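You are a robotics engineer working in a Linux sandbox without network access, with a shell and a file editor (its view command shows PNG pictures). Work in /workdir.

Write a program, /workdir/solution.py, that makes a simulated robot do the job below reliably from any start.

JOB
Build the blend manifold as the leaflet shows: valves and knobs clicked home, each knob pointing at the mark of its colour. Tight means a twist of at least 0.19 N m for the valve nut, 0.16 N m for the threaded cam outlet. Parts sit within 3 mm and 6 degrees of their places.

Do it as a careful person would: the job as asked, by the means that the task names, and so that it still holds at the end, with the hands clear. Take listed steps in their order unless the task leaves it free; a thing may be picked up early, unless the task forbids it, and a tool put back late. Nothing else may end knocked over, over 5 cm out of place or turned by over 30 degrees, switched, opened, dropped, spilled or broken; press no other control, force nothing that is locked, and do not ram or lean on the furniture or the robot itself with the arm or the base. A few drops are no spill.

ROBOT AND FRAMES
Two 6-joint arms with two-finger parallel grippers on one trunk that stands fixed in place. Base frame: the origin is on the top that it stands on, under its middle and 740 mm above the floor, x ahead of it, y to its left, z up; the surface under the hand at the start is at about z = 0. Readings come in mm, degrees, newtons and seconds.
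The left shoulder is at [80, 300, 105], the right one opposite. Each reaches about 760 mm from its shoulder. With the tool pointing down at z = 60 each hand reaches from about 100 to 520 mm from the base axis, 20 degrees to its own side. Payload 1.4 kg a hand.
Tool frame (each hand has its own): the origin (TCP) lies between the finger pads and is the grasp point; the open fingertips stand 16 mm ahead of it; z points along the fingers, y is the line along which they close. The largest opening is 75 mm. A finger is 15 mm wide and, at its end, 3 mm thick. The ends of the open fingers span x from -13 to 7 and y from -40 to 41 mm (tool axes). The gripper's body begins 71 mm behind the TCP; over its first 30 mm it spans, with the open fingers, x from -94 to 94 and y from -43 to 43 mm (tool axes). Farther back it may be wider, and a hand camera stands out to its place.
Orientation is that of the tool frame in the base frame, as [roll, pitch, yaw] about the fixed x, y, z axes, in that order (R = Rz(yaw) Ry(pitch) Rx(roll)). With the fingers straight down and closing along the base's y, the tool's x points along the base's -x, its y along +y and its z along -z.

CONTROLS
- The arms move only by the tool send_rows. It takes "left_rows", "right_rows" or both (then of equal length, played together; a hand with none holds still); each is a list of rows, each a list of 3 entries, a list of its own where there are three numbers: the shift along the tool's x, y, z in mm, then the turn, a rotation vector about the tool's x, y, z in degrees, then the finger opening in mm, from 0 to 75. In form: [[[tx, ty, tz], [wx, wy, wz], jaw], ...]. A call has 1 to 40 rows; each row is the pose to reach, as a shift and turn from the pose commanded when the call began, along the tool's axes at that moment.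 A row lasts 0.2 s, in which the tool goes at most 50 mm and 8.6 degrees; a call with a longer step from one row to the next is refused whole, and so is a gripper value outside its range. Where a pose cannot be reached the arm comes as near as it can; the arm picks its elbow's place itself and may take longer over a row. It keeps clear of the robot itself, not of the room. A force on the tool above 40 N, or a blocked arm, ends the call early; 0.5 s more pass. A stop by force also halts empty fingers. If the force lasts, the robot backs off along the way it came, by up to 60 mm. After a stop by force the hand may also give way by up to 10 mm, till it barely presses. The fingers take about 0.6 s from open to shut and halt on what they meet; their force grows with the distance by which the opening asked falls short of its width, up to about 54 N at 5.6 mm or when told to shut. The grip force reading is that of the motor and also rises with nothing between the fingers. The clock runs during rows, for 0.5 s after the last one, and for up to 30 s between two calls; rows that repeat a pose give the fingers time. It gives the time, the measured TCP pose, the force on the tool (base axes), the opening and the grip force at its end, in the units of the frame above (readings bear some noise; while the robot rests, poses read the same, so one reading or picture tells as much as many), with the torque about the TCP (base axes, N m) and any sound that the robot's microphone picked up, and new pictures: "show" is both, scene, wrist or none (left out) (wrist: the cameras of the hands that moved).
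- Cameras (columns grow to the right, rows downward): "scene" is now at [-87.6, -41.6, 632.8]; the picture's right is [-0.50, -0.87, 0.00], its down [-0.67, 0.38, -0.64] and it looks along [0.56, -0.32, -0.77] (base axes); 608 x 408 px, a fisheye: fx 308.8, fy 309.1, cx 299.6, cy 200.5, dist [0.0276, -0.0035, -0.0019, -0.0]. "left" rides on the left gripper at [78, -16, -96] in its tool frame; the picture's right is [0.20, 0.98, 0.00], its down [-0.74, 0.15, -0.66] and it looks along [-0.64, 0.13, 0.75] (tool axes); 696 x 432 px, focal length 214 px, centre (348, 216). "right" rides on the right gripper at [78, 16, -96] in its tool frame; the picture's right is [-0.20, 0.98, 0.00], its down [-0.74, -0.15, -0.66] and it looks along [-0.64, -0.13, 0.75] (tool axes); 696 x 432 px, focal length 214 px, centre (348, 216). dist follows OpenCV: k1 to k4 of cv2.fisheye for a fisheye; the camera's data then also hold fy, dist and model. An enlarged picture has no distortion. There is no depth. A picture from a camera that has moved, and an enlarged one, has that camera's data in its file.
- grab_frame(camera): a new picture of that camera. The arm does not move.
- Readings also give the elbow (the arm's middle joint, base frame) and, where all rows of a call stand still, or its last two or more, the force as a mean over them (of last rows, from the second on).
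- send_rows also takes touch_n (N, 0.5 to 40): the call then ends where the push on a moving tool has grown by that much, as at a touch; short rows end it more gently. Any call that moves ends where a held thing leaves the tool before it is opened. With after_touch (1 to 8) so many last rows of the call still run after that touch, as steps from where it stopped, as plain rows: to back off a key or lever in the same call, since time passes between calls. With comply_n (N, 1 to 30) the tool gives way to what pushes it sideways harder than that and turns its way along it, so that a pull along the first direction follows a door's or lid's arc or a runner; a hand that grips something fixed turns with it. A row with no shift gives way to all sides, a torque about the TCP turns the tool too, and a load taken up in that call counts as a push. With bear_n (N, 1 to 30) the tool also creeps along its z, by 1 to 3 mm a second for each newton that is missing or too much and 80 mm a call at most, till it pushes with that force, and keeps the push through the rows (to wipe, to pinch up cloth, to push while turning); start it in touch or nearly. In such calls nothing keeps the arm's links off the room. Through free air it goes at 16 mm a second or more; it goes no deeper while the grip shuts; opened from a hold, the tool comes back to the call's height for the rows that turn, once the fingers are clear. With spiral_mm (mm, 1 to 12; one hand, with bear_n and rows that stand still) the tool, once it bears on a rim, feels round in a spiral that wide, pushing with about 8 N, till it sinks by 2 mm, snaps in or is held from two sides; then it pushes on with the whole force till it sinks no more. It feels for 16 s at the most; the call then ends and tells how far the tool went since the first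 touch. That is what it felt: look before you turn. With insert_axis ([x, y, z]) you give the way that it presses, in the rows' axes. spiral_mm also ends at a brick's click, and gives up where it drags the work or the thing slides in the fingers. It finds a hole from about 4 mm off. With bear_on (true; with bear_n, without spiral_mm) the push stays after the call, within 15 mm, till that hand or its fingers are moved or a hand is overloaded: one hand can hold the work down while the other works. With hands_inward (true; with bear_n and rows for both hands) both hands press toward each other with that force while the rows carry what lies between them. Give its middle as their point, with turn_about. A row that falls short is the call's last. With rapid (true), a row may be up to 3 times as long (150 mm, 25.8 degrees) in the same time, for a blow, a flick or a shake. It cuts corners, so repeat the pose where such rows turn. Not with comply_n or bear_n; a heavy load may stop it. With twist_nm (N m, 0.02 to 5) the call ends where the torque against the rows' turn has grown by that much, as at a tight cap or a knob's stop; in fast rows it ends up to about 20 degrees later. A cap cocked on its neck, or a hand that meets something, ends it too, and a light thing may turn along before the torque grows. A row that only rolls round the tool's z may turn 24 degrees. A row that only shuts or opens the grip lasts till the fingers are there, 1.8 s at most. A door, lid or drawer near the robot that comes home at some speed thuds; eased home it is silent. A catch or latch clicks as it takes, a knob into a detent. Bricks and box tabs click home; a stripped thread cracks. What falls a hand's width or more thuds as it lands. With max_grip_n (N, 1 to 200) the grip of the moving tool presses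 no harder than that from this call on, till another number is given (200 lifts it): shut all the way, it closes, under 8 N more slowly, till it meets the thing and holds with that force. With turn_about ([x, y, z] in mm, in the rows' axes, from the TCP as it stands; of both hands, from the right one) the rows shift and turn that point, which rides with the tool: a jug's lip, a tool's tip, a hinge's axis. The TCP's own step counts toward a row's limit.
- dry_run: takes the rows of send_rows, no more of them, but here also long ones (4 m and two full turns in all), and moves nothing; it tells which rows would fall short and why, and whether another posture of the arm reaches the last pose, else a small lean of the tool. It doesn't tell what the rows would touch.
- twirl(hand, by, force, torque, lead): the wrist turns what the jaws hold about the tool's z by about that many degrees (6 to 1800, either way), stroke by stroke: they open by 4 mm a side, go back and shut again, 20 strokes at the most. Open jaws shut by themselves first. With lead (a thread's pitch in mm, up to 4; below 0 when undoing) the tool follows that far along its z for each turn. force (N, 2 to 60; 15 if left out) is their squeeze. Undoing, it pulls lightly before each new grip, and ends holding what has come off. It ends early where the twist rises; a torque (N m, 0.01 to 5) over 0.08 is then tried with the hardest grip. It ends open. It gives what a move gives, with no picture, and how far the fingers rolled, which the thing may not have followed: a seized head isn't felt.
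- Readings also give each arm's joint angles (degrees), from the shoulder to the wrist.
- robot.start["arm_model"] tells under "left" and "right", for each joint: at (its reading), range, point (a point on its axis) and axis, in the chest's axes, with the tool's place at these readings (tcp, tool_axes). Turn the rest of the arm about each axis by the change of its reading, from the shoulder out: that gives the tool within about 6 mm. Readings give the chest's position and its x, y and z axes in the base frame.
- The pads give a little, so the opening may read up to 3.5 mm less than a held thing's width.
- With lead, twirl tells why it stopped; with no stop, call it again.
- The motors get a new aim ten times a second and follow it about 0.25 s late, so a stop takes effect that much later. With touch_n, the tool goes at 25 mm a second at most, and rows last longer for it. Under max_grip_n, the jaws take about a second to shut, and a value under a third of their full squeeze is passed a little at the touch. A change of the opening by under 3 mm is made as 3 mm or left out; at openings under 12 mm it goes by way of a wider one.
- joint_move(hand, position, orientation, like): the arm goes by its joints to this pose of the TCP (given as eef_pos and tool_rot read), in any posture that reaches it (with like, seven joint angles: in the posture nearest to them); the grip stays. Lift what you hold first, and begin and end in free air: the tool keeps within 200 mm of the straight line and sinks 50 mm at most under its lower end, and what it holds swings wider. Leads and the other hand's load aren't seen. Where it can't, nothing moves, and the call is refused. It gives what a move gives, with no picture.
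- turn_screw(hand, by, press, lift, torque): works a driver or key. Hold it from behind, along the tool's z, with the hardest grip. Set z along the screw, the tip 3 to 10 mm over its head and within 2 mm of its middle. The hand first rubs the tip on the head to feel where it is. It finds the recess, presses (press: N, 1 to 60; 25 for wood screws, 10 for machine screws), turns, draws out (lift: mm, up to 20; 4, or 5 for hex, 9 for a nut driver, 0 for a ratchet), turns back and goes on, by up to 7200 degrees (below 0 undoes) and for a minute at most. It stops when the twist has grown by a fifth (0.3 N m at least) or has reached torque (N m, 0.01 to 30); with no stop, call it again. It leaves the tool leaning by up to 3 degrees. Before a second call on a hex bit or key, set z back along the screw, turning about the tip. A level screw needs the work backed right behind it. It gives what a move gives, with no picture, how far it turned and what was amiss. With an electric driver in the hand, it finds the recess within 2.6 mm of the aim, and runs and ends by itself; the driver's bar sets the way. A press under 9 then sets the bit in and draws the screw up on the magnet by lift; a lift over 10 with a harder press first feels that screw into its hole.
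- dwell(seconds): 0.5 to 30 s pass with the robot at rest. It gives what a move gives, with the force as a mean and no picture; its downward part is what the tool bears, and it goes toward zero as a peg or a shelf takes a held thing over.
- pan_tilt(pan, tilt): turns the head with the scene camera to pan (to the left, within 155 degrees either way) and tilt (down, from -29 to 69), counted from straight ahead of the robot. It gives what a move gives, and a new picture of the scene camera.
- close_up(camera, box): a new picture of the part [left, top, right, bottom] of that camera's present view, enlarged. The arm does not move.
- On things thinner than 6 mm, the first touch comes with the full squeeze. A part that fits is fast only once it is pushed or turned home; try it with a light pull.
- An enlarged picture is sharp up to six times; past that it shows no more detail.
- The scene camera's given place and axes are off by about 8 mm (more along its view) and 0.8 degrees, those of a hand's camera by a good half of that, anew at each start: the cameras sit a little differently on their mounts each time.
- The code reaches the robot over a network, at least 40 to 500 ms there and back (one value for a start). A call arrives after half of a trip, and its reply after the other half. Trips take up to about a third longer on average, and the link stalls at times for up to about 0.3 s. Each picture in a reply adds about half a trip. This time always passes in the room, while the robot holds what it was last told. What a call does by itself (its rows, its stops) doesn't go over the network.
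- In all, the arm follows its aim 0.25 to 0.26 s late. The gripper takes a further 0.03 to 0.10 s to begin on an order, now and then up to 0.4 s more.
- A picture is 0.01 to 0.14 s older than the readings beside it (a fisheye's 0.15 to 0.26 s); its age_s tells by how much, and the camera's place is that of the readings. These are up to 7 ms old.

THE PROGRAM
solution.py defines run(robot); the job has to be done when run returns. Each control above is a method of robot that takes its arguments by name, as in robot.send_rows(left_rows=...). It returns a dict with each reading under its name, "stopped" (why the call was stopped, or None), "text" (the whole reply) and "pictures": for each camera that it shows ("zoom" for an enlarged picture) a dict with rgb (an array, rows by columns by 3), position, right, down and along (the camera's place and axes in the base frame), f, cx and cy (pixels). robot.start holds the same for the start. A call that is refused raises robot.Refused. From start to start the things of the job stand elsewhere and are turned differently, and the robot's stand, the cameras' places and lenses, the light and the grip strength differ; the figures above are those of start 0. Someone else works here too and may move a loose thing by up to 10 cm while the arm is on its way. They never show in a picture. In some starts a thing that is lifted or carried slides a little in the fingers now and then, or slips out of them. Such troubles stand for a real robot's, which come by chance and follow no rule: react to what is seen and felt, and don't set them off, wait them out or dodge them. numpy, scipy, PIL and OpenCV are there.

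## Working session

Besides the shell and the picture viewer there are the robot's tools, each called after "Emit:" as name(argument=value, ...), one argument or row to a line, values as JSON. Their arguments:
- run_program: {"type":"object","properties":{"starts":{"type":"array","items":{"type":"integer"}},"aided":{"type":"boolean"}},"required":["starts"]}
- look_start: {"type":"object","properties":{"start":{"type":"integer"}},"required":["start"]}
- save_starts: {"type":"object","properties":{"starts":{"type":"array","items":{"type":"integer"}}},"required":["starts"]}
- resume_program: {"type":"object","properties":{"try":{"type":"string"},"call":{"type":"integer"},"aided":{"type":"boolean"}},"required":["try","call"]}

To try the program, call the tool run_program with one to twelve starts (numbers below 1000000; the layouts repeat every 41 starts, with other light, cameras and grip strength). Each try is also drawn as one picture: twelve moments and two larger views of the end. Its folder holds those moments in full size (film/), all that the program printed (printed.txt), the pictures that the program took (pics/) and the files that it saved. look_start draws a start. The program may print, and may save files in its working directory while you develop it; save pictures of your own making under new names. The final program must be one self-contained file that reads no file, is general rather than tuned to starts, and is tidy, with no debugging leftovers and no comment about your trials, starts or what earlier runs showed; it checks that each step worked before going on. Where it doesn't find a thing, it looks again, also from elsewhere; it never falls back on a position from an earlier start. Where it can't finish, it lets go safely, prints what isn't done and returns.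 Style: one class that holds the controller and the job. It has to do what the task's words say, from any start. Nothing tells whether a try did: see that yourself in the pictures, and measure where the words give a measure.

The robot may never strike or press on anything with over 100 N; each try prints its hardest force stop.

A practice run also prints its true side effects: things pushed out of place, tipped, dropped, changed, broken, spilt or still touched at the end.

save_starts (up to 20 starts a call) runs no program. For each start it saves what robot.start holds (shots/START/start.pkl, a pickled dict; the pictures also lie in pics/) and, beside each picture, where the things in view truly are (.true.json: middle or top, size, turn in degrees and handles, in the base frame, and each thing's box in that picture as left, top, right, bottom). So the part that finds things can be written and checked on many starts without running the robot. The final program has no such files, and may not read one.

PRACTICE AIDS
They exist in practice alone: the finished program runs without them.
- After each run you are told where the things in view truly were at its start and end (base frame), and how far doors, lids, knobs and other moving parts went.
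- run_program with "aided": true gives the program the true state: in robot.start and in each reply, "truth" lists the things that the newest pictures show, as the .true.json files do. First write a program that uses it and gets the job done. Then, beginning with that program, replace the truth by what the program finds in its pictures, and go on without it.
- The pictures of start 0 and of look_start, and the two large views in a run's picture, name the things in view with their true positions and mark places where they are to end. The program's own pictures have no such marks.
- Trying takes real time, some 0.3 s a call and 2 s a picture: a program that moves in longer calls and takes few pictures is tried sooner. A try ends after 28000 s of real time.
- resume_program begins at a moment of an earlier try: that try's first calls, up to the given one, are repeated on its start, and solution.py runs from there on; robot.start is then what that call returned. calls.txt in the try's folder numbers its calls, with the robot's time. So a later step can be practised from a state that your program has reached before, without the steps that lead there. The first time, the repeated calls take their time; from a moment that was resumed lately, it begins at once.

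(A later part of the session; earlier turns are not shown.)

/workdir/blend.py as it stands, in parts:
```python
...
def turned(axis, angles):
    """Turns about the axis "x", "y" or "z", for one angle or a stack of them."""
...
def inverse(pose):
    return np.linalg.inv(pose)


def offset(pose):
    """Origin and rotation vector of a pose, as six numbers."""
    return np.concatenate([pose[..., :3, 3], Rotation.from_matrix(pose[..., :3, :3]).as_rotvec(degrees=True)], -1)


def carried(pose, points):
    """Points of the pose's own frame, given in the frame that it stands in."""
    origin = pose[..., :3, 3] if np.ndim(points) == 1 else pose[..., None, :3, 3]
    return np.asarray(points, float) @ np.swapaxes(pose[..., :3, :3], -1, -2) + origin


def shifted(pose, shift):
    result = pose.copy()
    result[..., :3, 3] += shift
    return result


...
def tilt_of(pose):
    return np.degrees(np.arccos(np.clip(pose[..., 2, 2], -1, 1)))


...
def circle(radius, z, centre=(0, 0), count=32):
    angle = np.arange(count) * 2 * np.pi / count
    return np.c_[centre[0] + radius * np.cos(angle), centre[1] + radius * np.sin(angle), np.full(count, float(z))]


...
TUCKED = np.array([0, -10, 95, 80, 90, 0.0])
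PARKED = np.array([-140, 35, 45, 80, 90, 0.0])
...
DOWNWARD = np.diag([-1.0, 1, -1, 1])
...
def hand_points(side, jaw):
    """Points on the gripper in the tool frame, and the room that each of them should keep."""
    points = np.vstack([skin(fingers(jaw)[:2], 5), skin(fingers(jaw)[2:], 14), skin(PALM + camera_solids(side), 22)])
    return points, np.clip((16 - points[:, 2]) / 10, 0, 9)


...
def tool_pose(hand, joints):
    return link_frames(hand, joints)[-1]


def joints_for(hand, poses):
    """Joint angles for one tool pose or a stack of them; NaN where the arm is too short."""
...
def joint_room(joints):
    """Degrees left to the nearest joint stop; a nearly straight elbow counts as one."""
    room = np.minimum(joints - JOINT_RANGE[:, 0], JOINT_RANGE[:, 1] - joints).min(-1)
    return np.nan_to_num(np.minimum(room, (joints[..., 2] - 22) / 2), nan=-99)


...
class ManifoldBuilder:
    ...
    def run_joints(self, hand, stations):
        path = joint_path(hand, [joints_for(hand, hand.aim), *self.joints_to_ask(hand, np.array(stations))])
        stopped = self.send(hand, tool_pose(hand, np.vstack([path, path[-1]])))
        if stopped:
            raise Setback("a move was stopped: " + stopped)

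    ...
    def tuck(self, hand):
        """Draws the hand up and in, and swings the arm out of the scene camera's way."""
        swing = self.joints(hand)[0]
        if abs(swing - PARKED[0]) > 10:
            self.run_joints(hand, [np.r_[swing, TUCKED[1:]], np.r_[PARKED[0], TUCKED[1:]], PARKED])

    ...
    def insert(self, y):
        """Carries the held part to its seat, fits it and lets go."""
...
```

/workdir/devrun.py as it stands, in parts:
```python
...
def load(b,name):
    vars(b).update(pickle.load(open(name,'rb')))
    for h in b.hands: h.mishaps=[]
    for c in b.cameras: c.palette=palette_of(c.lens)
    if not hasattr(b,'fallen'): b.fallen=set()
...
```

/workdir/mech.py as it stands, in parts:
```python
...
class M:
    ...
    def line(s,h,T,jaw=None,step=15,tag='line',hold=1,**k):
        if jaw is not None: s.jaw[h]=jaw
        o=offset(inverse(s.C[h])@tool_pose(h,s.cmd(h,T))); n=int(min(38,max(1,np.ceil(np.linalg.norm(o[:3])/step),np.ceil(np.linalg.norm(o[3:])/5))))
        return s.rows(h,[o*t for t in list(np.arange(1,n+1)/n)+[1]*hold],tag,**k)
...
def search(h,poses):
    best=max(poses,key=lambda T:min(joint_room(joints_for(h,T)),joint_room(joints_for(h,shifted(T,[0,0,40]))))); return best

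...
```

```bash
cd /workdir; cat p6.py
```

```text
    # ------------------------------------------------------------ planning

    def seat(self, y, height):
        return self.manifold @ posed((0, y, height), 180)

    def table_margin(self, points):
        """How far points lie inside the table's edge."""
        edges = ConvexHull(self.table.points[:, :2]).equations
        return -(points[..., :2] @ edges[:, :2].T + edges[:, 2]).max(-1)

    def stages(self, obstacles, kind, all_round):
        """Some poses in which a part could be set down on a free spot of the table."""
        points = plan_points()[::5, ::5].reshape(-1, 3)
        room = np.minimum(room_aside(obstacles, points), self.table_margin(points) - 50)
        reaches = np.array([np.linalg.norm((points - hand.base[:3, 3])[:, :2], axis=1) for hand in self.hands])
        spots = []
        for reach in (reaches.max(0), *reaches, reaches.max(0), *reaches, reaches.max(0)):
            merits = room.clip(0, 100) - (abs(reach - 330) - 80).clip(0) + self.random.uniform(0, 15, len(room))
            merits[(room < 40) | (points[:, 0] < 110)] -= 1000
            spots.append(points[np.argmax(merits)])
            room = np.minimum(room, np.linalg.norm(points - spots[-1], axis=1) / 2 + 25)
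        rests = RESTS[kind] + TIPPED.get(kind, ()) if all_round else STAGING_RESTS.get(kind, RESTS[kind])
        return [pose for spot in spots for tilt, height, *spin in rests
                for pose in resting_poses(kind, spot + height * UP, tilt, *spin)[::3]]

    def plan(self, part, y, all_round=False):
        """The first move of the best way to a seat: hand, hold and goal. The way may have stops for new holds."""
        def costs_at(pose, lift=LIFT):
            return np.concatenate([grips_at(obstacles, hand, kind, pose, holds, lift).costs for hand in self.hands])

        kind, obstacles, all_round = part.kind, self.obstacles(without=part), all_round or is_tumbled(part)
        holds, drawbacks = holds_of(kind, all_round)
        drawbacks = np.tile(drawbacks, 2) + self.doubt(2 * len(holds))
        heights, switching = HEIGHTS[kind], np.repeat([hand is not self.hand for hand in self.hands], len(holds))
        first = costs_at(part.pose) + drawbacks + switching
        last = 2 * costs_at(self.seat(y, heights.low), heights.look - heights.low)
        is_unfit = (abs(lean_of(holds)) > PRESSING_LEAN.get(kind, 180)) | (width_of(kind, holds) > WIDTHS[kind])
        last[np.tile(is_unfit, 2)] = np.inf
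        if not np.isfinite(last.min()):
            raise Setback(f"there is no room to fit the {kind}")
        routes = [(first + last, None)]
        if first.min() + last.min() + STOP_COST < routes[0][0].min():
            stages = self.stages(obstacles, kind, all_round)
            placing = np.array([costs_at(stage) for stage in stages])
            picking = np.array([costs_at(landed(kind, stage)) for stage in stages]) if all_round else placing
            picking = picking + drawbacks + STOP_COST
            onward = (picking + last).min(1)
            for _ in range(2):
                onward = np.minimum(onward, (picking + (placing + onward[:, None]).min(0)).min(1))
            routes += [(first + costs + rest + distance(stage[:3, 3], part.pose[:3, 3]) / 400, stage)
                       for stage, costs, rest in zip(stages, placing, onward)]
        costs, stage = min(routes, key=lambda route: route[0].min())
        best = np.argmin(costs)
        if not np.isfinite(costs[best]):
            return None if all_round else self.plan(part, y, True)
        return Record(hand=self.hands[best // len(holds)], hold=holds[best % len(holds)], stage=stage, cost=costs[best])

    def best_grip(self, hand, kind, pose, hold, lift=LIFT, without=None):
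        grips = grips_at(self.obstacles(without), hand, kind, pose, hold[None], lift)
        if not np.isfinite(grips.costs[0]):
            raise Setback(f"there is no room to hold the {kind} that way")
        return grips.tools[0], grips.jaws[0]

    def nearest_hand(self, place):
        return min(self.hands, key=lambda hand: max(distance(place, hand.base[:3, 3]), 480) + (hand is not self.hand))

    # ------------------------------------------------------------ finding parts

    def lookouts(self):
        """Places for the hands' cameras to search: first those that the scene camera cannot see."""
        places = [carried(self.manifold, (100, y, 0)) for y in (100, -100)]
        places += [carried(self.leaflet, (-15, y, 0)) for y in (-210, -70, 70, 210)]
        places += [carried(self.manifold, (0, y, BLOCK_TOP)) for y in (-70, 70)]
        places += [(x, y * side, 0) for side in (-1, 1) for x, y in ((120, 430), (190, 330))]
        places += [(x, y * side, 0) for side in (-1, 1) for x, y in ((200, 120), (420, 150), (450, 450), (250, 650))]
        return np.array(places + [carried(self.manifold, (-110, 0, 0))], float)

    def candidates(self, kind):
        """The loose parts of a kind; if none is known, it looks again from the head and then with the hands."""
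        def known():
            return [part for part in self.loose if part.kind == kind]

        if not known() or self.setbacks % 2:
            self.park(self.hand)
            for place in SURVEY:
                self.observe(self.look_from_head(place))
        for place in self.lookouts():
            if known():
                break
            hand = self.nearest_hand(place)
            with suppress(Setback):
                self.go_and_look(hand, place, 15, 250)
                self.observe(self.look(hand))
        if not known():
            raise Setback(f"no {kind} is to be seen")
        return known()

    def is_ball_on_plate(self, part):
        x, y, z = carried(inverse(self.manifold), part.pose[:3, 3])
        return part.kind == "ball" and abs(x) < 60 and -172 < y < 182 and z < BLOCK_TOP

    def inspect(self, part, hand):
        """Measures a part from close by, and takes note of what lies round it; None if it is gone."""
        place = part.pose[:3, 3]
        self.go_and_look(hand, place, 45 if is_tumbled(part) else 20)
        self.observe(self.look(hand))
        nearest = min(self.loose, key=lambda other: distance(other.pose[:3, 3], place), default=None)
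        if nearest is not None and distance(nearest.pose[:3, 3], place) < 18:
            place = nearest.pose[:3, 3]
            self.loose = [other for other in self.loose if other is not nearest]
        view = self.zoom(hand, place[None], 48)
        kinds = [kind for kind in self.kinds_left() if COLOUR_OF[kind] == COLOUR_OF[part.kind]]
        hidden, pixel = self.clutter(view) | self.covered(view, self.loose), project(view, place)
        if self.is_ball_on_plate(part):
            found = ball_on_plate(view, self.manifold, 0.72)
        else:
            found = match_part(view, hidden, kinds, self.fallen, pixel, self.level_at(view, pixel), 16)
        if found is not None:
            self.loose.append(found)
        return found if found is not None and found.kind == part.kind else None

    def find_seat(self, hand, y):
        """A view of a seat, and the manifold's pose as the hand now reckons it."""
        seat = self.seat(y, BLOCK_TOP)
        view = self.zoom(hand, carried(seat, circle(80, 0)), 0)
        parts = self.seated + [part for part in self.loose if part.pose[2, 3] > BLOCK_TOP]
        bosses = silhouette(view, BOSSES, self.manifold, 1) & ~silhouette(view, BORE_MOUTHS, self.manifold, 3)
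        fit = fit_edges(view, self.covered(view, parts) | bosses, MANIFOLD, self.manifold,
                        (1.5, 1.5, 1, 0.3, 0.3, 0.4), 4, False, seat[:3, 3])
        return view, fit.pose if fit.support > 0.45 else self.manifold

    def examine(self, kind, y):
        """The part of this kind that is seen on a seat; None if there is none."""
        heights = HEIGHTS[kind]
        place = self.seat(y, max(heights.home, BOSS_TOP))[:3, 3]
        hand = self.nearest_hand(place)
        self.go_and_look(hand, place, 0 if kind == "ball" else 38 if kind in COLOURS else 50)
        view, manifold = self.find_seat(hand, y)
        view = seen_from(self.zoom(hand, place[None], 40), manifold)
        if kind == "ball":
            top = np.all([silhouette(view, [lathe("any", disc)], frame((0, y, 0)), 0)
                          for disc in ((4.5, heights.home + 6), (8.5, BOSS_TOP))], axis=0) & ~view.hidden
            if top.sum() < 30:
                raise Setback("the camera does not see into the bore")
            rim = silhouette(view, BLOCK_FACE, np.eye(4), 0) & (view.maps["grey"] > 0.6)
            ratio = np.median(view.rgb[top]) / np.median(view.rgb[rim])
            return Record(kind=kind, pose=self.seat(y, heights.home)) if ratio > 0.2 else None
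        model = PARTS[kind]
        model = shape(model.solids[1:], model.prints[:1]) if kind in ("valve", "outlet") else model
        turns = np.arange(0, 360, 10) if kind in COLOURS else [180]
        fits = []
        for height in sorted({heights.home, heights.set_on, heights.set_on + 6}):
            match = slide_match(view, view.hidden, model, posed((0, y, height), turns), 1.25, 2)
            if match.likeness > 0.55:
                match.pose[:3, 3], wobble = (0, y, height), 1 if height == heights.home else 5
                fits.append(fit_edges(view, view.hidden, model, match.pose, (0.5, 0.5, 4, wobble, wobble, 8),
                                      pivot=np.array([0, y, min(height, BOSS_TOP) if kind == "valve" else height])))
        best = max(fits, key=lambda fit: fit.support, default=Record(support=0))
        return Record(kind=kind, pose=self.manifold @ best.pose, seen=1) if best.support > 0.4 else None

    # ------------------------------------------------------------ picking and placing

    def shut_on(self, hand, kind, hold):
        self.set_jaw(hand, 0, max_grip_n=20 if kind == "ball" else 200)
        if not self.is_holding(hand, kind, hold):
            raise Setback(f"the fingers did not shut on the {kind}")

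    def last_look(self, part, hand, others):
        """How far a part lies from its known place, as the hand over it sees it; zero if the view is blocked."""
        model = PARTS[part.kind]
        view = self.zoom(hand, carried(part.pose, model.points), 15)
        if self.is_ball_on_plate(part):
            found = ball_on_plate(view, self.manifold, 0.6)
        else:
            view.maps["white"] = np.maximum(view.maps["white"], view.maps["black"])  # the hand casts a shadow
            hidden = self.covered(view, others) | self.manifold_sides(view) & (part.pose[2, 3] < BLOCK_TOP)
            match = slide_match(view, hidden, model, part.pose[None], 1.25, 14)
            sight, shift = (match.pose - view.camera)[:3, 3], (match.pose - part.pose)[:3, 3]
            shift -= sight * (shift @ sight) / (sight @ sight) * (1 - sight[2] ** 2 / (sight @ sight)) ** 2
            wobble = 4 if part.pose[2, 3] > BOSS_TOP else 0.5
            fit = fit_edges(view, hidden, model, shifted(part.pose, shift), (2.5, 2.5, 2.5, wobble, wobble, 2))
            found = fit if fit.support > 0.4 else None
        if found is not None and distance(found.pose[:3, 3], part.pose[:3, 3]) < 10:
            return (found.pose - part.pose)[:3, 3]
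        beam = np.linspace(part.pose[:3, 3], view.camera[:3, 3], 40)[5:]
        if room_aside(self.obstacles(without=part), beam).min() > 2:
            raise Setback(f"the {part.kind} is no longer where it was")
        return np.zeros(3)

    def pick(self, part, hand, hold):
        """Shuts the hand on a part, after a last look at it, and lifts it. A posture in which that fails is noted."""
        kind = part.kind
        tool, jaw = self.best_grip(hand, kind, part.pose, hold, without=part)
        self.take_turn(hand)
        hand.jaw = jaw
        hand.mishaps.append(joints_for(hand, tool))
        self.travel(hand, joints_for(hand, backed_off(tool, LIFT)))
        others = [other for other in self.loose if other is not part]
        tool = shifted(tool, self.last_look(part, hand, others))
        self.settle(hand, backed_off(tool, 16))
        self.approach(hand, tool)
        if distance(tool[:3, 3], self.tool(hand)[:3, 3]) > 5:
            raise Setback(f"the fingers met something on the way to the {kind}")
        hold = shifted(hold, (0, 0, (tool - self.tool(hand))[:3, 3] @ tool[:3, 2]))
        self.shut_on(hand, kind, hold)
        self.loose, self.held = others, Record(kind=kind, hand=hand, hold=hold)
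        self.rise(hand)
        hand.mishaps.pop()
        self.check_hold()

    def check_hold(self):
        """Measures how the part lies in the fingers."""
        kind, hand, hold = self.held.kind, self.held.hand, self.held.hold
        view = self.zoom(hand, carried(self.tool(hand) @ hold, PART_POINTS[kind]), 12)
        axes = turned("y", np.degrees(np.arctan2(hold[0, 2], hold[2, 2])))
        turns = {"ball": (0.01, 0.01, 0.01), "valve": (4, 6, 0.01)}.get(kind, (0.7, 6, 6 if kind in COLOURS else 0.01))
        fit = fit_edges(seen_from(view, self.tool(hand) @ axes), view.hidden, PARTS[kind], inverse(axes) @ hold,
                        (1.5, 0.7, 1.5, *turns), 4)
        if fit.support > 0.4:
            self.held.hold = axes @ fit.pose

    def held_pose(self):
        return self.tool(self.held.hand) @ self.held.hold

    def tool_for(self, goal):
        """The nearest tool pose that has the held part at the goal."""
        return lined_up(self.held.kind, self.held_pose(), goal) @ inverse(self.held.hold)

    def let_go(self, hand, jaw):
        self.ease(hand)
        self.held = None
        self.set_jaw(hand, jaw)
        self.rise(hand)

    def set_down(self, stage):
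        kind, hand = self.held.kind, self.held.hand
        tool, jaw = self.best_grip(hand, kind, stage, self.held.hold)
        self.travel(hand, joints_for(hand, backed_off(tool, LIFT)))
        self.check_hold()
        self.glide(hand, self.tool_for(shifted(stage, 12 * UP)))
        self.approach(hand, self.tool_for(shifted(stage, -5 * UP)))
        if self.held_pose()[2, 3] > stage[2, 3] + 7:
            raise Setback(f"something is in the way of the {kind}")
        self.loose.append(Record(kind=kind, pose=landed(kind, stage), seen=1))
        self.let_go(hand, jaw)
        return self.loose[-1]

    def lower_onto_seat(self, y, radius):
        """Lowers the held part onto its seat, till it clicks if it is one that does.

        If it meets the rim, it is tried again on a circle round the spot.
        """
        def goal(height, aside=(0, 0, 0)):
            return self.tool_for(manifold @ posed(np.add(aside, (0, y, height)), 180))

        kind, hand, heights = self.held.kind, self.held.hand, HEIGHTS[self.held.kind]
        self.check_hold()
        manifold = self.find_seat(hand, y)[1]
        self.settle(hand, goal(heights.clear))
        for aside in (np.zeros(3), *circle(radius, 0, count=6)[[0, 3, 1, 4, 2, 5]]):
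            self.settle(hand, goal(heights.near, aside), 0.6)
            self.approach(hand, goal(heights.set_on - 3 * (kind != "ball"), aside))
            is_down = (inverse(manifold) @ self.held_pose())[2, 3] < heights.set_on + 3.5
            if is_down and (kind not in CLICKING or self.press(hand, heights)):
                return True
        self.glide(hand, goal(heights.look))
        return False

    def insert(self, y):
        """Carries the held part to its seat, fits it and lets go."""
        kind, hand, heights = self.held.kind, self.held.hand, HEIGHTS[self.held.kind]
        tool, jaw = self.best_grip(hand, kind, self.seat(y, heights.low), self.held.hold, heights.look - heights.low)
        self.travel(hand, joints_for(hand, shifted(tool, (heights.look - heights.low) * UP)))
        self.clicked, self.turned = False, 0
        if not any(self.lower_onto_seat(y, radius) for radius in (1.8, 3.2)):
            raise Setback(f"the {kind} does not go onto its seat")
        self.seated.append(Record(kind=kind, pose=self.seat(y, heights.home if kind == "ball" else heights.set_on)))
        self.let_go(hand, jaw)

    def press(self, hand, heights):
        """Presses the held part down, harder if it has gone in but not home; tells whether it clicked.

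        Each soft joint is led by as much as it will yield, so that the push does not cock the part.
        """
        for force, highest in ((18, np.inf), (30, heights.home + 8)):
            rest, height = hand.aim, self.held_pose()[2, 3]
            if not self.clicked and height < highest:
                joints = joints_for(hand, rest)
                slopes = approx_fprime(joints, lambda angles: (tool_pose(hand, angles) @ self.held.hold)[2, 3], 1e-3)
                lead = tool_pose(hand, joints - YIELD * force * np.degrees(slopes) / 1000)
                self.run_line(hand, shifted(lead, (heights.home - 5 - height) * UP), 1.5, touch_n=force)
                self.run_line(hand, shifted(rest, (self.held_pose()[2, 3] - height) * UP), 6)
                self.ease(hand)
        return self.clicked

    def drag(self, part):
        """Draws a part that cannot be taken where it lies to where it can, with the fingertips on its top."""
        obstacles, points = self.obstacles(without=part), carried(part.pose, PART_POINTS[part.kind])
        top = points[points[:, 2] > points[:, 2].max() - 2].mean(0)
        starts = [grips_at(obstacles, hand, "ball", frame(top), hold_of("ball", 0, 16)[None]) for hand in self.hands]
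        best = Record(cost=np.inf)
        for way in turned("z", np.arange(0, 360, 20))[:, :3, 0]:
            shifts = np.linspace(0, DRAG, 10)[:, None] * way
            room, moved = room_aside(obstacles, points[:, None] + shifts + 2 * UP), shifted(part.pose, shifts[-1])
            overlap = (room < 0).mean(0)
            if overlap.max() > overlap[0] + 0.05 or self.table_margin(moved[:3, 3]) < 45:
                continue
            cost = self.awkwardness(part, moved) + 20 * overlap.sum() - min(room[:, -1].min(), 25) / 10
            for hand, start in zip(self.hands, starts):
                joints = joints_for(hand, np.array([shifted(start.tools[0], shift) for shift in shifts]))
                if (cost + start.costs[0] < best.cost and joint_room(joints).min() > 2
                        and room_for(obstacles, hand, joints, 8).min() > -1):
                    best = Record(cost=cost + start.costs[0], hand=hand, tool=start.tools[0], shift=shifts[-1])
        if not np.isfinite(best.cost):
            raise Setback(f"there is no way to take the {part.kind} to its seat")
        hand = best.hand
        self.take_turn(hand)
        hand.jaw = 8
        self.travel(hand, joints_for(hand, backed_off(best.tool, LIFT)))
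        self.settle(hand, backed_off(best.tool, 10))
        self.approach(hand, shifted(best.tool, -8 * UP))
        self.shift(hand, best.shift, 3, bear_n=4)
        self.rise(hand)
        part.pose = shifted(part.pose, best.shift)

    def bring(self, kind, y, part):
        """Brings this part, or else one of its kind, to a seat; it is set down on the way where it needs a new hold."""
        is_measured = part is not None
        for _ in range(12):
            part = part or min(self.candidates(kind),
                               key=lambda other: (other.pose[2, 3] < BLOCK_TOP, self.awkwardness(other)))
            move = self.plan(part, y)
            hand = move.hand if move else self.nearest_hand(part.pose[:3, 3])
            if not is_measured or hand is not self.hand and part.pose[2, 3] < BOSS_TOP:
                part = self.inspect(part, hand)
                is_measured = part is not None
            elif move is None:
                self.drag(part)
                is_measured = False
            else:
                self.pick(part, hand, move.hold)
                if move.stage is None:
                    return self.insert(y)
                part, is_measured = self.set_down(move.stage), False
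        raise Setback(f"the {kind} does not get to its seat")

    def awkwardness(self, part, pose=None):
        """How hard it is to take a part where it lies, or in another pose."""
        obstacles, (holds, drawbacks) = self.obstacles(without=part), holds_of(part.kind, is_tumbled(part))
        costs = [grips_at(obstacles, hand, part.kind, part.pose if pose is None else pose, holds).costs + drawbacks
                 for hand in self.hands]
        return min(np.min(costs), 20) + float(self.doubt(()))

    # ------------------------------------------------------------ screwing

    def plan_stroke(self, part, y):
        """Hand, hold and headings of the longest stroke that turns a part on its seat."""
        obstacles, headings, best = self.obstacles(without=part), np.arange(540, -180, -3), Record(merit=-np.inf)
        for hand in self.hands:
            for lean in (0, -10, 10, -20, 20, -30, 30, -40, 40):
                hold = hold_of(part.kind, lean)
                tools = self.seat(y, HEIGHTS[part.kind].home) @ turned("z", headings) @ inverse(hold)
                joints = joints_for(hand, tools)
                free = np.minimum(joint_room(joints), joint_room(joints_for(hand, backed_off(tools, LIFT)))) > 5
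                free[free] = room_for(obstacles, hand, joints[free], WIDTHS[part.kind] + 16) > 1
                stroke = max(np.split(headings, np.flatnonzero(~free)), key=len)[1:]
                merit = min(len(stroke), 51) - 1.5 * abs(lean) - 3 * (hand is not self.hand)
                if len(stroke) > 10 and merit > best.merit:
                    middle = stroke[max(len(stroke) - 51, 0) // 2:][:51]
                    best = Record(merit=merit, hand=hand, hold=hold, headings=middle)
        if not np.isfinite(best.merit):
            raise Setback(f"there is no room to turn the {part.kind}")
        return best.hand, best.hold, best.headings

    def twist(self, hand):
        return self.read(hand, "torque")[2]

    def screw(self, part, y):
        """Screws a part down stroke by stroke, until the twist shows that it is tight."""
        def tools(headings):
            sunk = np.minimum(PITCH * (self.turned + stroke[0] - headings) / 360, heights.set_on - heights.home)
            seats = shifted(posed((0, y, heights.set_on), 180 + headings), -np.multiply.outer(sunk, UP))
            return manifold @ seats @ inverse(hold)

        def heading():
            angle = heading_of((inverse(manifold) @ self.tool(hand) @ hold)[:3, 0]) - 180
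            return stroke.mean() + wrapped(angle - stroke.mean())

        def turn(headings, limit):
            """Turns through these headings; tells whether the twist reached its limit."""
            poses = shifted(tools(headings), -UP * (self.turned < 100))
            stopped = self.send(hand, self.asked(hand, poses), twist_nm=limit)
            if not self.is_holding(hand, kind, hold):
                raise Setback(f"the fingers slid off the {kind}")
            if stopped and "torque" not in stopped:
                raise Setback("a stroke was stopped: " + stopped)
            return bool(stopped)

        kind, heights, manifold = part.kind, HEIGHTS[part.kind], self.manifold
        hand, hold, stroke = self.plan_stroke(part, y)
        self.take_turn(hand)
        hand.jaw = jaw = WIDTHS[kind] + 16
        self.travel(hand, joints_for(hand, backed_off(tools(stroke[0]), LIFT)))
        manifold = self.find_seat(hand, y)[1]
        self.settle(hand, backed_off(tools(stroke[0]), 16))
        self.approach(hand, tools(stroke[0]))
        running, strain = [0.08], 0
        while strain < 5:
            if self.turned > THREAD + OVERRUN:
                raise Setback(f"the {kind} turns without getting tight")
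            self.settle(hand, tools(stroke[0]))
            self.shut_on(hand, kind, hold)
            start = heading()
            free = stroke[self.turned + start - stroke < THREAD - 100]
            if len(free) > 6 and not turn(np.r_[free[:4], free[5::2], free[-1]], 0.15):
                running.append(self.twist(hand))
            angle = heading() if len(free) < len(stroke) or heading() > stroke[-1] + 8 else stroke[-1]
            while angle > stroke[-1] and strain < 5:
                angle -= 2 if self.twist(hand) > np.median(running) + 0.07 else 6
                if turn(np.array([angle] * 2), 0.3):
                    angle, strain = heading(), strain + 3
                excess = self.twist(hand) - np.median(running)
                strain += (excess > 0.17) + 5 * (excess > 0.33)
            self.turned += start - heading()
            self.set_jaw(hand, jaw)
            if strain < 5:
                self.send(hand, self.asked(hand, tools(np.r_[np.arange(heading(), stroke[0], 7.5), stroke[0]])))
        self.rise(hand)

    # ------------------------------------------------------------ the job

    def sits_right(self, part):
        """Whether a part on its seat is home, or ready to be screwed down."""
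        heights, pose = HEIGHTS[part.kind], inverse(self.manifold) @ part.pose
        if part.kind in THREADED:
            return pose[2, 3] < heights.set_on + PLACE_TOLERANCE and self.turned < THREAD + OVERRUN
        if part.kind in COLOURS and not (self.clicked and abs(heading_of(-pose[:3, 0])) < TURN_TOLERANCE):
            return False
        return pose[2, 3] < heights.home + PLACE_TOLERANCE

    def attempt(self, number):
        """Does a step of the leaflet, from wherever an earlier attempt has left it, and checks it."""
        kind, y = STEPS[number]
        self.kind = kind
        part = self.examine(kind, y) if self.setbacks else None
        if part is None or not self.sits_right(part):
            del self.seated[number:]
            self.bring(kind, y, part)
            part = self.examine(kind, y)
            if part is None or not self.sits_right(part):
                raise Setback(f"the {kind} does not sit right")
        self.seated[number:] = [part]
        if kind in THREADED:
            self.screw(part, y)
            part = self.examine(kind, y)
            if part is None or part.pose[2, 3] > HEIGHTS[kind].home + PLACE_TOLERANCE:
                raise Setback(f"the {kind} is not screwed home")
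        self.seated[number:] = [Record(kind=kind, pose=self.seat(y, HEIGHTS[kind].home))]
        self.loose = [part for part in self.loose if part.kind in self.kinds_left()]

    def put_away(self):
        """Sets the held part down wherever that is easiest."""
        kind, hand, obstacles = self.held.kind, self.held.hand, self.obstacles()
        stages = self.stages(obstacles, kind, True)
        costs = [grips_at(obstacles, hand, kind, stage, self.held.hold[None]).costs[0] + tilt_of(stage) / 15
                 for stage in stages]
        self.set_down(stages[np.argmin(costs + self.doubt(len(costs)))])

    def recover(self):
        """Empties the hand safely and draws it back. From now on a part of the present kind may have fallen over."""
        hand = self.hand
        self.fallen.add(self.kind)
        for _ in range(3):
            if self.held and self.is_holding(**vars(self.held)):
                with suppress(Setback):
                    self.rise(hand)
                    self.put_away()
        self.held = None
        with suppress(Setback):
            self.set_jaw(hand, hand.jaw or self.read(hand, "width") + 10)
            self.rise(hand)

    def insist(self, step, *arguments):
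        """Runs a step, and runs it again after each setback or degenerate fit, up to a limit."""
        self.clicked = False
        for hand in self.hands:
            hand.mishaps = []
        for self.setbacks in range(ATTEMPTS):
            try:
                return step(*arguments)
            except (Setback, ValueError, IndexError, QhullError, cv2.error) as setback:
                print(f"Setback: {setback}.")
                self.recover()
        raise Setback("a step has failed again and again")

    def build(self):
        done = 0
        try:
            self.insist(self.prepare)
            while done < len(STEPS):
                self.insist(self.attempt, done)
                done += 1
            print("The manifold is built.")
        except Setback as setback:
            print(f"Stopped, as {setback}. Not fitted:", ", ".join(kind for kind, _ in STEPS[done:]))
        with suppress(Setback):
            self.park(self.hand)


def run(robot):
    ManifoldBuilder(robot).build()
```

```bash
cd /workdir; cat > solution.py <<'EOF'
import os; os.environ["OPENBLAS_NUM_THREADS"]="1"
import sys; sys.path.insert(0,'/workdir')
import pickle, re
import numpy as np
from blend import *
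def run(robot):
    b=ManifoldBuilder(robot)
    for h in b.hands: b.tuck(h)
    rng=np.random.default_rng(int(abs(robot.start['right_eef_pos'][0]*10)))
    out=[]
    hand=b.hands[1]
    b.run_joints(hand,[np.r_[PARKED[0],TUCKED[1:]],np.r_[-50,TUCKED[1:]]])
    n=0
    while n<500:
        x,y=rng.uniform(20,220),rng.uniform(-490,-120)
        tool=shifted(turned("z",rng.uniform(0,360))@DOWNWARD@turned("y",rng.choice([0,0,rng.uniform(-45,35)])),(x,y,0))
        zs=np.arange(150,9,-5.)
        tools=np.array([shifted(tool,(0,0,z)) for z in zs])
        j=joints_for(hand,tools)
        if joint_room(j).min()<3: continue
        if np.hypot(x-60,y+300)<95: continue
        n+=1
        start=joints_for(hand,hand.aim)
        lead=tool_pose(hand,np.linspace(start,j[0],7)[1:-1])
        rows=offset(inverse(hand.aim)@np.concatenate([lead,tools]))
        try:
            r=robot.dry_run(right_rows=[[q[:3].tolist(),q[3:].tolist(),35.] for q in rows])
            out.append((tools,r['text']))
        except robot.Refused as e:
            out.append((tools,'REF '+str(e)))
    pickle.dump(out,open('guard.pkl','wb'))
    for t,s in out[:6]: print(t[0,:2,3].round(),s[:500])
EOF
```

```text
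(no output)
```

Emit:
run_program(
  starts=[0],
)

```text
start 0: the program ran to its end; ended at 175 s after 503 calls; force stops 0; side effects: none; picture: runs/070_start0/film.png
truly, at the start (base frame, mm): check ball middle [476.0, 63.0, 8.0], turned -139.0 degrees; metering valve middle [304.0, 201.0, 14.0], turned 130.0 degrees; valve nut middle [337.0, -437.0, 9.0], turned 37.0 degrees; blue knob middle [281.0, -708.0, 10.0], turned 76.0 degrees; metering valve middle [411.0, 132.0, 14.0], turned -174.0 degrees; valve nut middle [423.0, -329.0, 9.0], turned 15.0 degrees; yellow knob middle [194.0, -427.0, 10.0], turned 56.0 degrees; metering valve middle [301.0, 74.0, 23.0], turned -61.0 degrees; valve nut middle [242.0, -505.0, 9.0], turned -99.0 degrees; green knob middle [340.0, -527.0, 10.0], turned 165.0 degrees; threaded cam outlet middle [391.0, 203.0, 14.0], turned 97.0 degrees; manifold parts board middle [253.0, 111.0, 9.0], turned -95.0 degrees; leaflet middle [581.0, -203.0, 133.0], turned -90.0 degrees
truly, at the end (base frame, mm): check ball middle [476.0, 63.0, 8.0], turned -139.0 degrees; metering valve middle [304.0, 201.0, 14.0], turned 130.0 degrees; valve nut middle [337.0, -437.0, 9.0], turned 37.0 degrees; blue knob middle [281.0, -708.0, 10.0], turned 76.0 degrees; metering valve middle [411.0, 132.0, 14.0], turned -174.0 degrees; valve nut middle [423.0, -329.0, 9.0], turned 15.0 degrees; yellow knob middle [194.0, -427.0, 10.0], turned 56.0 degrees; metering valve middle [301.0, 74.0, 23.0], turned -61.0 degrees; valve nut middle [242.0, -505.0, 9.0], turned -99.0 degrees; green knob middle [340.0, -527.0, 10.0], turned 165.0 degrees; threaded cam outlet middle [391.0, 203.0, 14.0], turned 97.0 degrees
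[ 135. -466.] every row is in reach
[ 165. -427.] every row is in reach
[ 103. -138.] every row is in reach
[ 194. -136.] every row is in reach
[  90. -151.] every row is in reach
[ 111. -133.] right hand would fall short: row 34 (row 34: the arm would meet the robot's body; short by 4.0 mm and 0.0 degrees; no clear posture reaches the last pose from here; it does with the tool turned by [-5.0, -14.0, -4.0] degrees about the base axes)
```

```bash
cd /workdir; cp runs/070_start0/guard.pkl guard0.pkl; cat > t80.py <<'EOF'
import pickle,re,collections
import numpy as np
from blend import *
out=pickle.load(open('guard0.pkl','rb'))
c=collections.Counter(re.sub(r'[-\d.]+','#',s)[:90] for _,s in out)
for k,v in c.most_common(8): print(v,k)
pts,_=hand_points(1,35)
data=[]
for tools,s in out:
    m=re.search(r"row (\d+): the arm would meet the robot's body; short by ([\d.]+)",s)
    if 'every row' in s: data.append((tools,None))
    elif m and int(m[1])>6: data.append((tools,int(m[1])-6,float(m[2])))
print(len(data),sum(d[1] is not None for d in data))
pickle.dump(data,open('guard1.pkl','wb'))
for d in [d for d in data if d[1] is not None][:40]:
    t=d[0][d[1]]
    print(t[:3,3].round(), 'tilt',round(180-tilt_of(t)), 'body at',carried(t,np.array([-44,0,-80.])).round(), 'short',d[2])
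EOF
python t80.py
```

```text
348 every row is in reach
47 right hand would fall short: row #, #, #, #, #, #, #, #, #, #, #, #, #, #, #, #, #, #, #, 
10 right hand would fall short: row # (row #: the arm would meet the robot's body; short by #
9 right hand would fall short: row #, #, #, #, #, #, #, #, #, #, #, #, # (row #: the arm wou
9 right hand would fall short: row #, #, #, #, #, #, #, #, #, #, # (row #: the arm would mee
9 right hand would fall short: row #, #, #, #, #, #, #, #, #, # (row #: the arm would meet t
8 right hand would fall short: row #, #, #, #, #, #, #, # (row #: the arm would meet the rob
8 right hand would fall short: row #, # (row #: the arm would meet the robot's body; short b
472 124
[ 111. -133.   10.] tilt 25 body at [ 108. -127.  101.] short 4.0
[ 191. -270.   70.] tilt 0 body at [ 230. -248.  150.] short 5.0
[  30. -438.   60.] tilt 1 body at [  24. -483.  139.] short 7.0
[ 121. -156.   50.] tilt 0 body at [ 131. -113.  130.] short 6.0
[ 214. -273.  125.] tilt 19 body at [ 169. -325.  186.] short 6.0
[ 197. -173.   70.] tilt 22 body at [ 205. -166.  161.] short 6.0
[  99. -442.   55.] tilt 0 body at [ 123. -479.  135.] short 5.0
[ 181. -226.   60.] tilt 0 body at [ 208. -191.  140.] short 6.0
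[ 213. -277.   10.] tilt 0 body at [ 257. -276.   90.] short 8.0
[ 201. -367.   45.] tilt 0 body at [ 243. -382.  125.] short 6.0
[ 128. -152.   15.] tilt 0 body at [ 148. -112.   95.] short 5.0
[ 216. -353.  100.] tilt 28 body at [ 218. -354.  191.] short 5.0
[  43. -465.   15.] tilt 14 body at [  21. -472.  103.] short 4.0
[  90. -154.   60.] tilt 0 body at [  96. -111.  140.] short 3.0
[  86. -460.   10.] tilt 0 body at [  51. -486.   90.] short 5.0
[ 169. -487.   10.] tilt 29 body at [ 168. -486.  101.] short 6.0
[ 177. -384.   70.] tilt 9 body at [ 208. -389.  156.] short 8.0
[ 195. -369.   90.] tilt 30 body at [ 194. -368.  181.] short 6.0
[  95. -436.   45.] tilt 0 body at [ 128. -465.  125.] short 5.0
[ 135. -184.   85.] tilt 37 body at [ 136. -198.  175.] short 8.0
[  37. -476.   45.] tilt 21 body at [ -11. -426.  104.] short 4.0
[  90. -390.  105.] tilt 26 body at [  90. -394.  196.] short 8.0
[ 211. -319.   25.] tilt 0 body at [ 253. -329.  105.] short 4.0
[ 141. -181.   55.] tilt 0 body at [ 146. -138.  135.] short 5.0
[ 102. -447.   35.] tilt 0 body at [ 132. -479.  115.] short 4.0
[  66. -402.  120.] tilt 26 body at [  68. -406.  211.] short 5.0
[ 156. -169.   30.] tilt 0 body at [ 176. -129.  110.] short 8.0
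[  92. -408.  140.] tilt 44 body at [  76. -391.  228.] short 6.0
[ 197. -203.  110.] tilt 41 body at [ 180. -210.  199.] short 5.0
[ 207. -285.   80.] tilt 33 body at [ 203. -289.  171.] short 6.0
[  93. -124.   10.] tilt 36 body at [  83. -129.  101.] short 6.0
[  49. -479.   75.] tilt 19 body at [  51. -493.  165.] short 6.0
[ 133. -226.  135.] tilt 34 body at [ 128. -233.  226.] short 7.0
[ 180. -446.   65.] tilt 27 body at [ 182. -449.  156.] short 8.0
[  54. -459.   25.] tilt 0 body at [  68. -501.  105.] short 6.0
[ 143. -440.   15.] tilt 0 body at [ 175. -471.   95.] short 7.0
[ 141. -409.   50.] tilt 0 body at [ 163. -447.  130.] short 6.0
[ 187. -389.  135.] tilt 36 body at [ 176. -385.  226.] short 5.0
[  91. -462.  105.] tilt 18 body at [  35. -426.  167.] short 3.0
[ 168. -207.   50.] tilt 0 body at [ 182. -166.  130.] short 7.0
```

```bash
cd /workdir; cat > t81.py <<'EOF'
import pickle
import numpy as np
from scipy.optimize import least_squares
from blend import *
data=pickle.load(open('guard1.pkl','rb'))
B=np.array([shifted(d[0][d[1]],(0,0,2.5)) for d in data if d[1] is not None])
F=np.array([d[0][-1] for d in data if d[1] is None])
F2=np.array([d[0][k] for d in data if d[1] is None for k in (10,16,22,28)])
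s=np.linspace(0,1,9)[:,None]
def dist(p,T,nh,nb):
    H=p[:2*nh*2].reshape(nh,2,2); Bd=p[4*nh:4*nh+3*2*nb].reshape(nb,2,3); R=p[4*nh+6*nb:]
    best=np.full(len(T),1e9)
    for i,h in enumerate(H):
        hp=h[0]+s*(h[1]-h[0]); hp=np.c_[hp[:,0],0*hp[:,0],hp[:,1]]
        W=carried(T,hp)
        for j,b in enumerate(Bd):
            d=b[1]-b[0]; t=np.clip((W-b[0])@d/(d@d+1e-9),0,1)
            best=np.minimum(best,np.linalg.norm(W-b[0]-t[...,None]*d,axis=-1).min(1)-R[i]-(R[nh+j-1] if j else 0))
    return best
rng=np.random.default_rng(0)
for nh,nb in ((1,1),(2,1),(1,2),(2,2)):
    res=[]
    for it in range(12):
        p0=np.r_[np.ravel([[rng.uniform(-90,90),rng.uniform(-120,10)] for _ in range(2*nh)]),np.ravel([np.array([60,-300,50])+rng.normal(0,50,3) for _ in range(2*nb)]),[100]*nh,[0]*(nb-1)]
        r=least_squares(lambda p:np.r_[dist(p,B,nh,nb),dist(p,F2,nh,nb).clip(None,0),0.002*(p-p0)],p0,loss='soft_l1',f_scale=2,max_nfev=60)
        res.append((r.cost,r.x))
    c,p=min(res,key=lambda a:a[0]); d=dist(p,B,nh,nb)
    print(nh,nb,round(c),p.round(),'rms',d.std().round(1),np.percentile(abs(d),[50,90]).round(1),'false block',(dist(p,F,nh,nb)<0).sum())
EOF
timeout 550 python t81.py
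```

```text
1 1 2403 [ -48.   43.   34.  -69.   59. -296.   64.   54. -355.  -46.  126.] rms 12.4 [ 6.6 22.1] false block 31
2 1 1787 [ 105.  -10.  141.  -64. -148. -111.  -20.  -58.   69. -358.   83.   87.
 -244.   79.    9.  107.] rms 11.5 [ 5.6 18.3] false block 15
1 2 1921 [ -79.   50.   52.  -61.   74. -396.  -30.   88. -192.  -44.   62. -298.
   66.   -7. -303.   44.   85.   22.] rms 11.0 [ 5.4 15.8] false block 31
2 2 1603 [ -34.  -78.  -30.  -11.   78.  -97.  -62. -123.   67. -241.   40.   75.
 -309.  118.   40. -367.   85.  111. -397.  -63.  117.   66.  -24.] rms 10.1 [ 6.1 13.7] false block 23
```

```bash
cd /workdir; cat > t82.py <<'EOF'
import pickle
import numpy as np
import matplotlib; matplotlib.use('Agg')
import matplotlib.pyplot as plt
from blend import *
data=pickle.load(open('guard1.pkl','rb'))
fig,ax=plt.subplots(1,2,figsize=(16,9))
for d in data:
    t=d[0][-1]; tilt=180-tilt_of(t); a=ax[int(tilt>1)]
    body=carried(t,np.array([-44,0,-80.]))-t[:3,3]
    x,y=t[:2,3]
    col='g' if d[1] is None else 'r'
    a.plot(-y,x,col+'.'); a.plot([-y,-y-body[1]/4],[x,x+body[0]/4],col,lw=.6)
    if d[1] is not None: a.text(-y,x,str(int(d[0][d[1]][2,3])),fontsize=8)
for a in ax: a.set_aspect('equal'); a.add_patch(plt.Rectangle((199,22),202,76,fill=False))
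plt.tight_layout(); plt.savefig('m1.png',dpi=90)
EOF
python t82.py 2>&1 | tail -2
```

```text
    ^^^^^^^^^^^^^^^^^
ModuleNotFoundError: No module named 'matplotlib'
```

```bash
cd /workdir; cat > t82.py <<'EOF'
import pickle
import numpy as np, cv2
from blend import *
data=pickle.load(open('guard1.pkl','rb'))
ims=[np.full((560,1100,3),255,np.uint8) for _ in range(2)]
P=lambda x,y:(int((-y-100)*2.6),int(560-x*2.4))
for d in data:
    t=d[0][-1]; tilt=180-tilt_of(t); a=ims[int(tilt>1)]
    body=carried(t,np.array([-44,0,-80.]))-t[:3,3]
    x,y=t[:2,3]
    col=(0,160,0) if d[1] is None else (0,0,255)
    cv2.circle(a,P(x,y),2,col,-1); cv2.line(a,P(x,y),P(x+body[0]/6,y+body[1]/6),col,1,cv2.LINE_AA)
    if d[1] is not None: cv2.putText(a,str(int(d[0][d[1]][2,3])),P(x,y),0,.4,(0,0,0),1,cv2.LINE_AA)
for a in ims: cv2.rectangle(a,P(22,-199),P(98,-401),(0,0,0))
cv2.imwrite('m1.png',np.vstack(ims))
EOF
python t82.py 2>&1 | tail -2
```

```text
(no output)
```

View /workdir/m1.png

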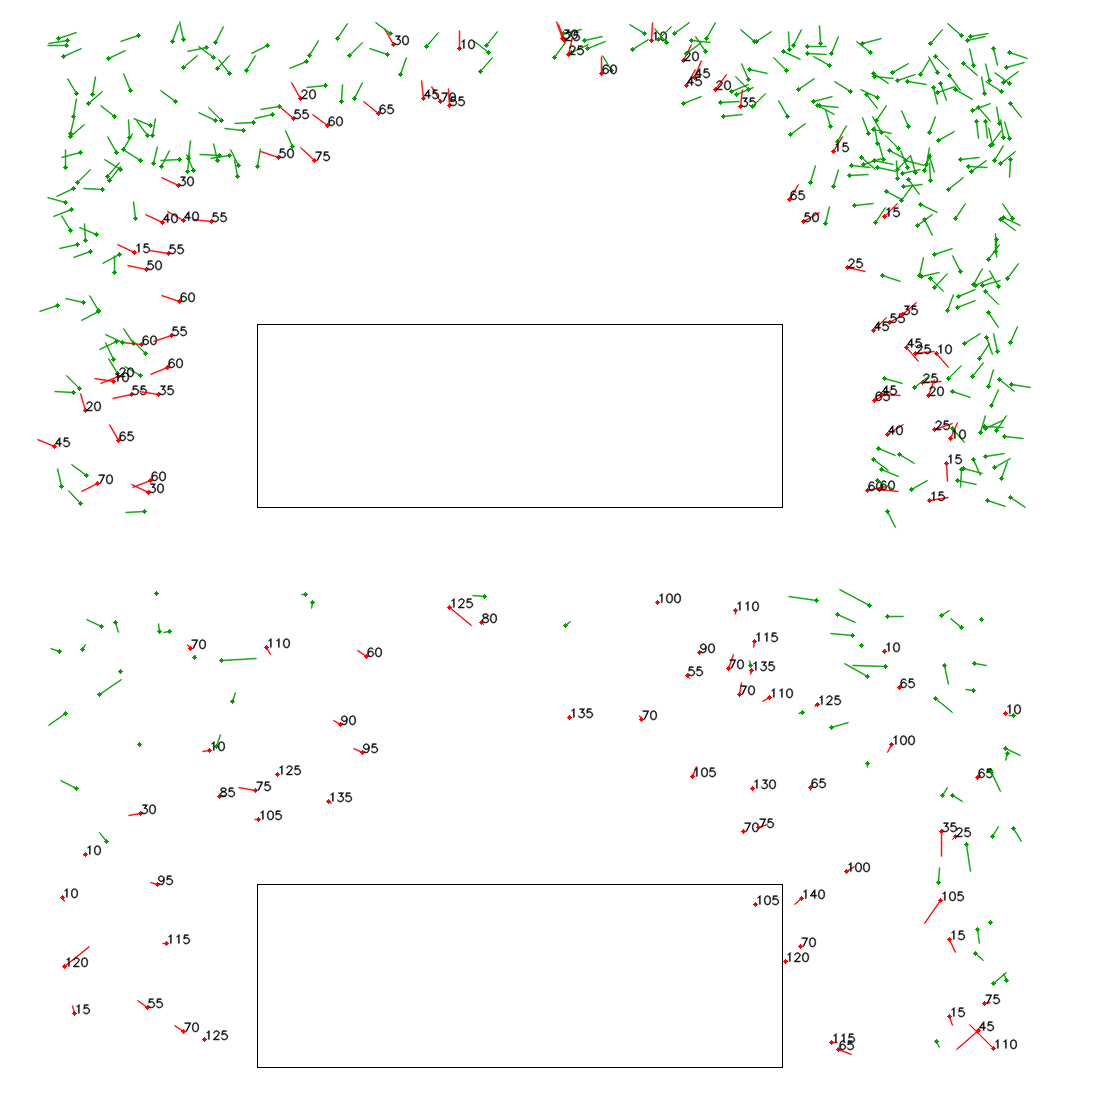

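```bash
cd /workdir; cat > t83.py <<'EOF'
import pickle
import numpy as np
from scipy.optimize import least_squares
from blend import *
data=pickle.load(open('guard1.pkl','rb'))
B=np.array([shifted(d[0][d[1]],(0,0,2.5)) for d in data if d[1] is not None])
F=np.array([d[0][-1] for d in data if d[1] is None])
F2=np.array([d[0][k] for d in data if d[1] is None for k in (10,16,22,28)])
def seg(W,a,b):
    d=b-a; t=np.clip((W-a)@d/(d@d+1e-9),0,1); return np.linalg.norm(W-a-t[...,None]*d,axis=-1)
def dists(p,T):
    cam=carried(T,p[0:3]); palm=carried(T,p[3:6]); tip=carried(T,p[6:9])
    a,b=np.array([p[9],-300,0]),np.array([p[9],-300,p[10]])
    return np.stack([seg(cam,a,b)-p[11],seg(palm,a,b)-p[12],seg(tip,np.array([60,-300-p[13],p[14]]),np.array([60,-300+p[13],p[14]]))-p[15]])
p0=np.array([80,16,-105,-80,0,-80,0,0,0,60,105,100,90,80,0,60.])
r=least_squares(lambda p:np.r_[dists(p,B).min(0),dists(p,F2).min(0).clip(None,0),0.02*(p-p0)],p0,loss='soft_l1',f_scale=2)
p=r.x; D=dists(p,B); d=D.min(0)
print(p.round(),'rms',d.std().round(1),np.percentile(abs(d),[50,90]).round(1),'false block',(dists(p,F).min(0)<0).sum(),np.bincount(D.argmin(0)))
for t,dd in zip(B,D.T):
    if abs(dd.min())>10: print(t[:3,3].round(),round(180-tilt_of(t)),'cam',carried(t,p[:3]).round(),dd.round())
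EOF
timeout 550 python t83.py
```

```text
[ 96.  21. -77. -75. -34. -65. -32.   3. -65.  59.  86.  70. 106.  80.
  73.  97.] rms 7.7 [1.9 7.5] false block 9 [92  3 29]
[ 169. -487.   12.] 29 cam [  73. -410.   32.] [ 41. 157.  52.]
[  92. -408.  142.] 44 cam [  25. -304.  131.] [-14. 101.  42.]
[ 180. -446.   68.] 27 cam [ 133. -333.   93.] [ 12. 131.  56.]
[  50. -146.   68.] 0 cam [ -45. -173.  144.] [104.  75.  13.]
[  72. -408.   72.] 29 cam [ 124. -296.   93.] [ -4.  50. -20.]
[  47. -121.   48.] 0 cam [  -9. -202.  124.] [ 55. 135.  38.]
[ 185. -365.   58.] 33 cam [  68. -407.   69.] [37. 90. 32.]
[  32. -138.   72.] 0 cam [  59. -232.  149.] [ 22. 145.  37.]
[ 195. -440.   12.] 27 cam [  81. -396.   37.] [ 28. 140.  50.]
```

```bash
cd /workdir; cat > t84.py <<'EOF'
import pickle
import numpy as np
from scipy.optimize import least_squares
from blend import *
data=pickle.load(open('guard1.pkl','rb'))
B=np.array([shifted(d[0][d[1]],(0,0,2.5)) for d in data if d[1] is not None])
F=np.array([d[0][-1] for d in data if d[1] is None])
F2=np.array([d[0][k] for d in data if d[1] is None for k in (16,28)])
pts,_=hand_points(1,35)
pts=pts[ConvexHull(pts).vertices] if 0 else pts
def box(W,c,h): 
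    q=abs(W-c)-h; return np.linalg.norm(q.clip(0),axis=-1)+q.max(-1).clip(None,0)
def col(W,r,top):
    q=np.stack([np.hypot(W[...,0]-60,W[...,1]+300)-r,W[...,2]-top],-1); return np.linalg.norm(q.clip(0),axis=-1)+q.max(-1).clip(None,0)
WB,WF,WF2=(carried(T,pts) for T in (B,F,F2))
def dists(p,W):
    return np.stack([box(W,np.array([60,-300,0]),p[:3]).min(1)-p[3],col(W,p[4],p[5]).min(1)-p[6]])
for p0 in ([38,101,5,30,44,130,20.],[38,101,60,20,44,130,20.]):
    p0=np.array(p0)
    r=least_squares(lambda p:np.r_[dists(p,WB).min(0),dists(p,WF2).min(0).clip(None,0),0.02*(p-p0)],p0,loss='soft_l1',f_scale=2)
    p=r.x; D=dists(p,WB); d=D.min(0)
    print(p.round(),'rms',d.std().round(1),np.percentile(abs(d),[50,90]).round(1),'false block',(dists(p,WF).min(0)<0).sum(),np.bincount(D.argmin(0)))
for t,dd in zip(B,D.T):
    if abs(dd.min())>10: print(t[:3,3].round(),round(180-tilt_of(t)),'cam',carried(t,np.array([85,16,-108])).round(),dd.round())
EOF
timeout 550 python t84.py
```

```text
[-40. 201. 194.  40.  59. 154.  -5.] rms 5.4 [0.9 7.4] false block 45 [62 62]
[ 53. 142.  73. -17.  24. 135.  32.] rms 8.7 [ 3.9 15.1] false block 20 [29 95]
[ 216. -353.  102.] 28 cam [ 107. -288.  159.] [ 88. -14.]
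[  90. -154.   62.] 0 cam [  62. -236.  170.] [12. 11.]
[ 195. -369.   92.] 30 cam [ 108. -275.  144.] [ 74. -22.]
[  90. -390.  108.] 26 cam [  86. -265.  166.] [ 35. -16.]
[  92. -408.  142.] 44 cam [  12. -297.  161.] [ 71. -17.]
[ 197. -203.  112.] 41 cam [  66. -239.  139.] [ 71. -14.]
[  91. -462.  108.] 18 cam [ 122. -500.  237.] [36. 22.]
[  50. -146.   68.] 0 cam [ -33. -172.  176.] [11. 58.]
[ 200. -390.  118.] 40 cam [  68. -358.  146.] [ 78. -16.]
[  72. -408.   72.] 29 cam [ 120. -290.  126.] [  0. -15.]
[  47. -121.   48.] 0 cam [   0. -194.  156.] [38. 46.]
[ 185. -365.   58.] 33 cam [  64. -415.  101.] [32. 23.]
[ 139. -412.   68.] 34 cam [   8. -389.  108.] [28. 15.]
[ 212. -383.  112.] 35 cam [  83. -354.  153.] [ 83. -15.]
[  29. -422.   68.] 8 cam [  86. -340.  163.] [  2. -15.]
[  32. -138.   72.] 0 cam [  59. -220.  180.] [22. 26.]
[ 176. -396.  112.] 42 cam [ 115. -274.  137.] [ 69. -13.]
[ 154. -181.   12.] 18 cam [ 167. -295.   89.] [16. 32.]
[ 143. -366.  108.] 11 cam [  51. -315.  197.] [44. 14.]
[  30. -482.  112.] 33 cam [  10. -479.  249.] [50. 17.]
[  64. -125.  122.] 30 cam [ 62. -99. 258.] [58. 20.]
[ 122. -392.   78.] 15 cam [ 101. -282.  159.] [  9. -23.]
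[ 173. -415.  128.] 35 cam [  98. -305.  167.] [ 80. -11.]
```

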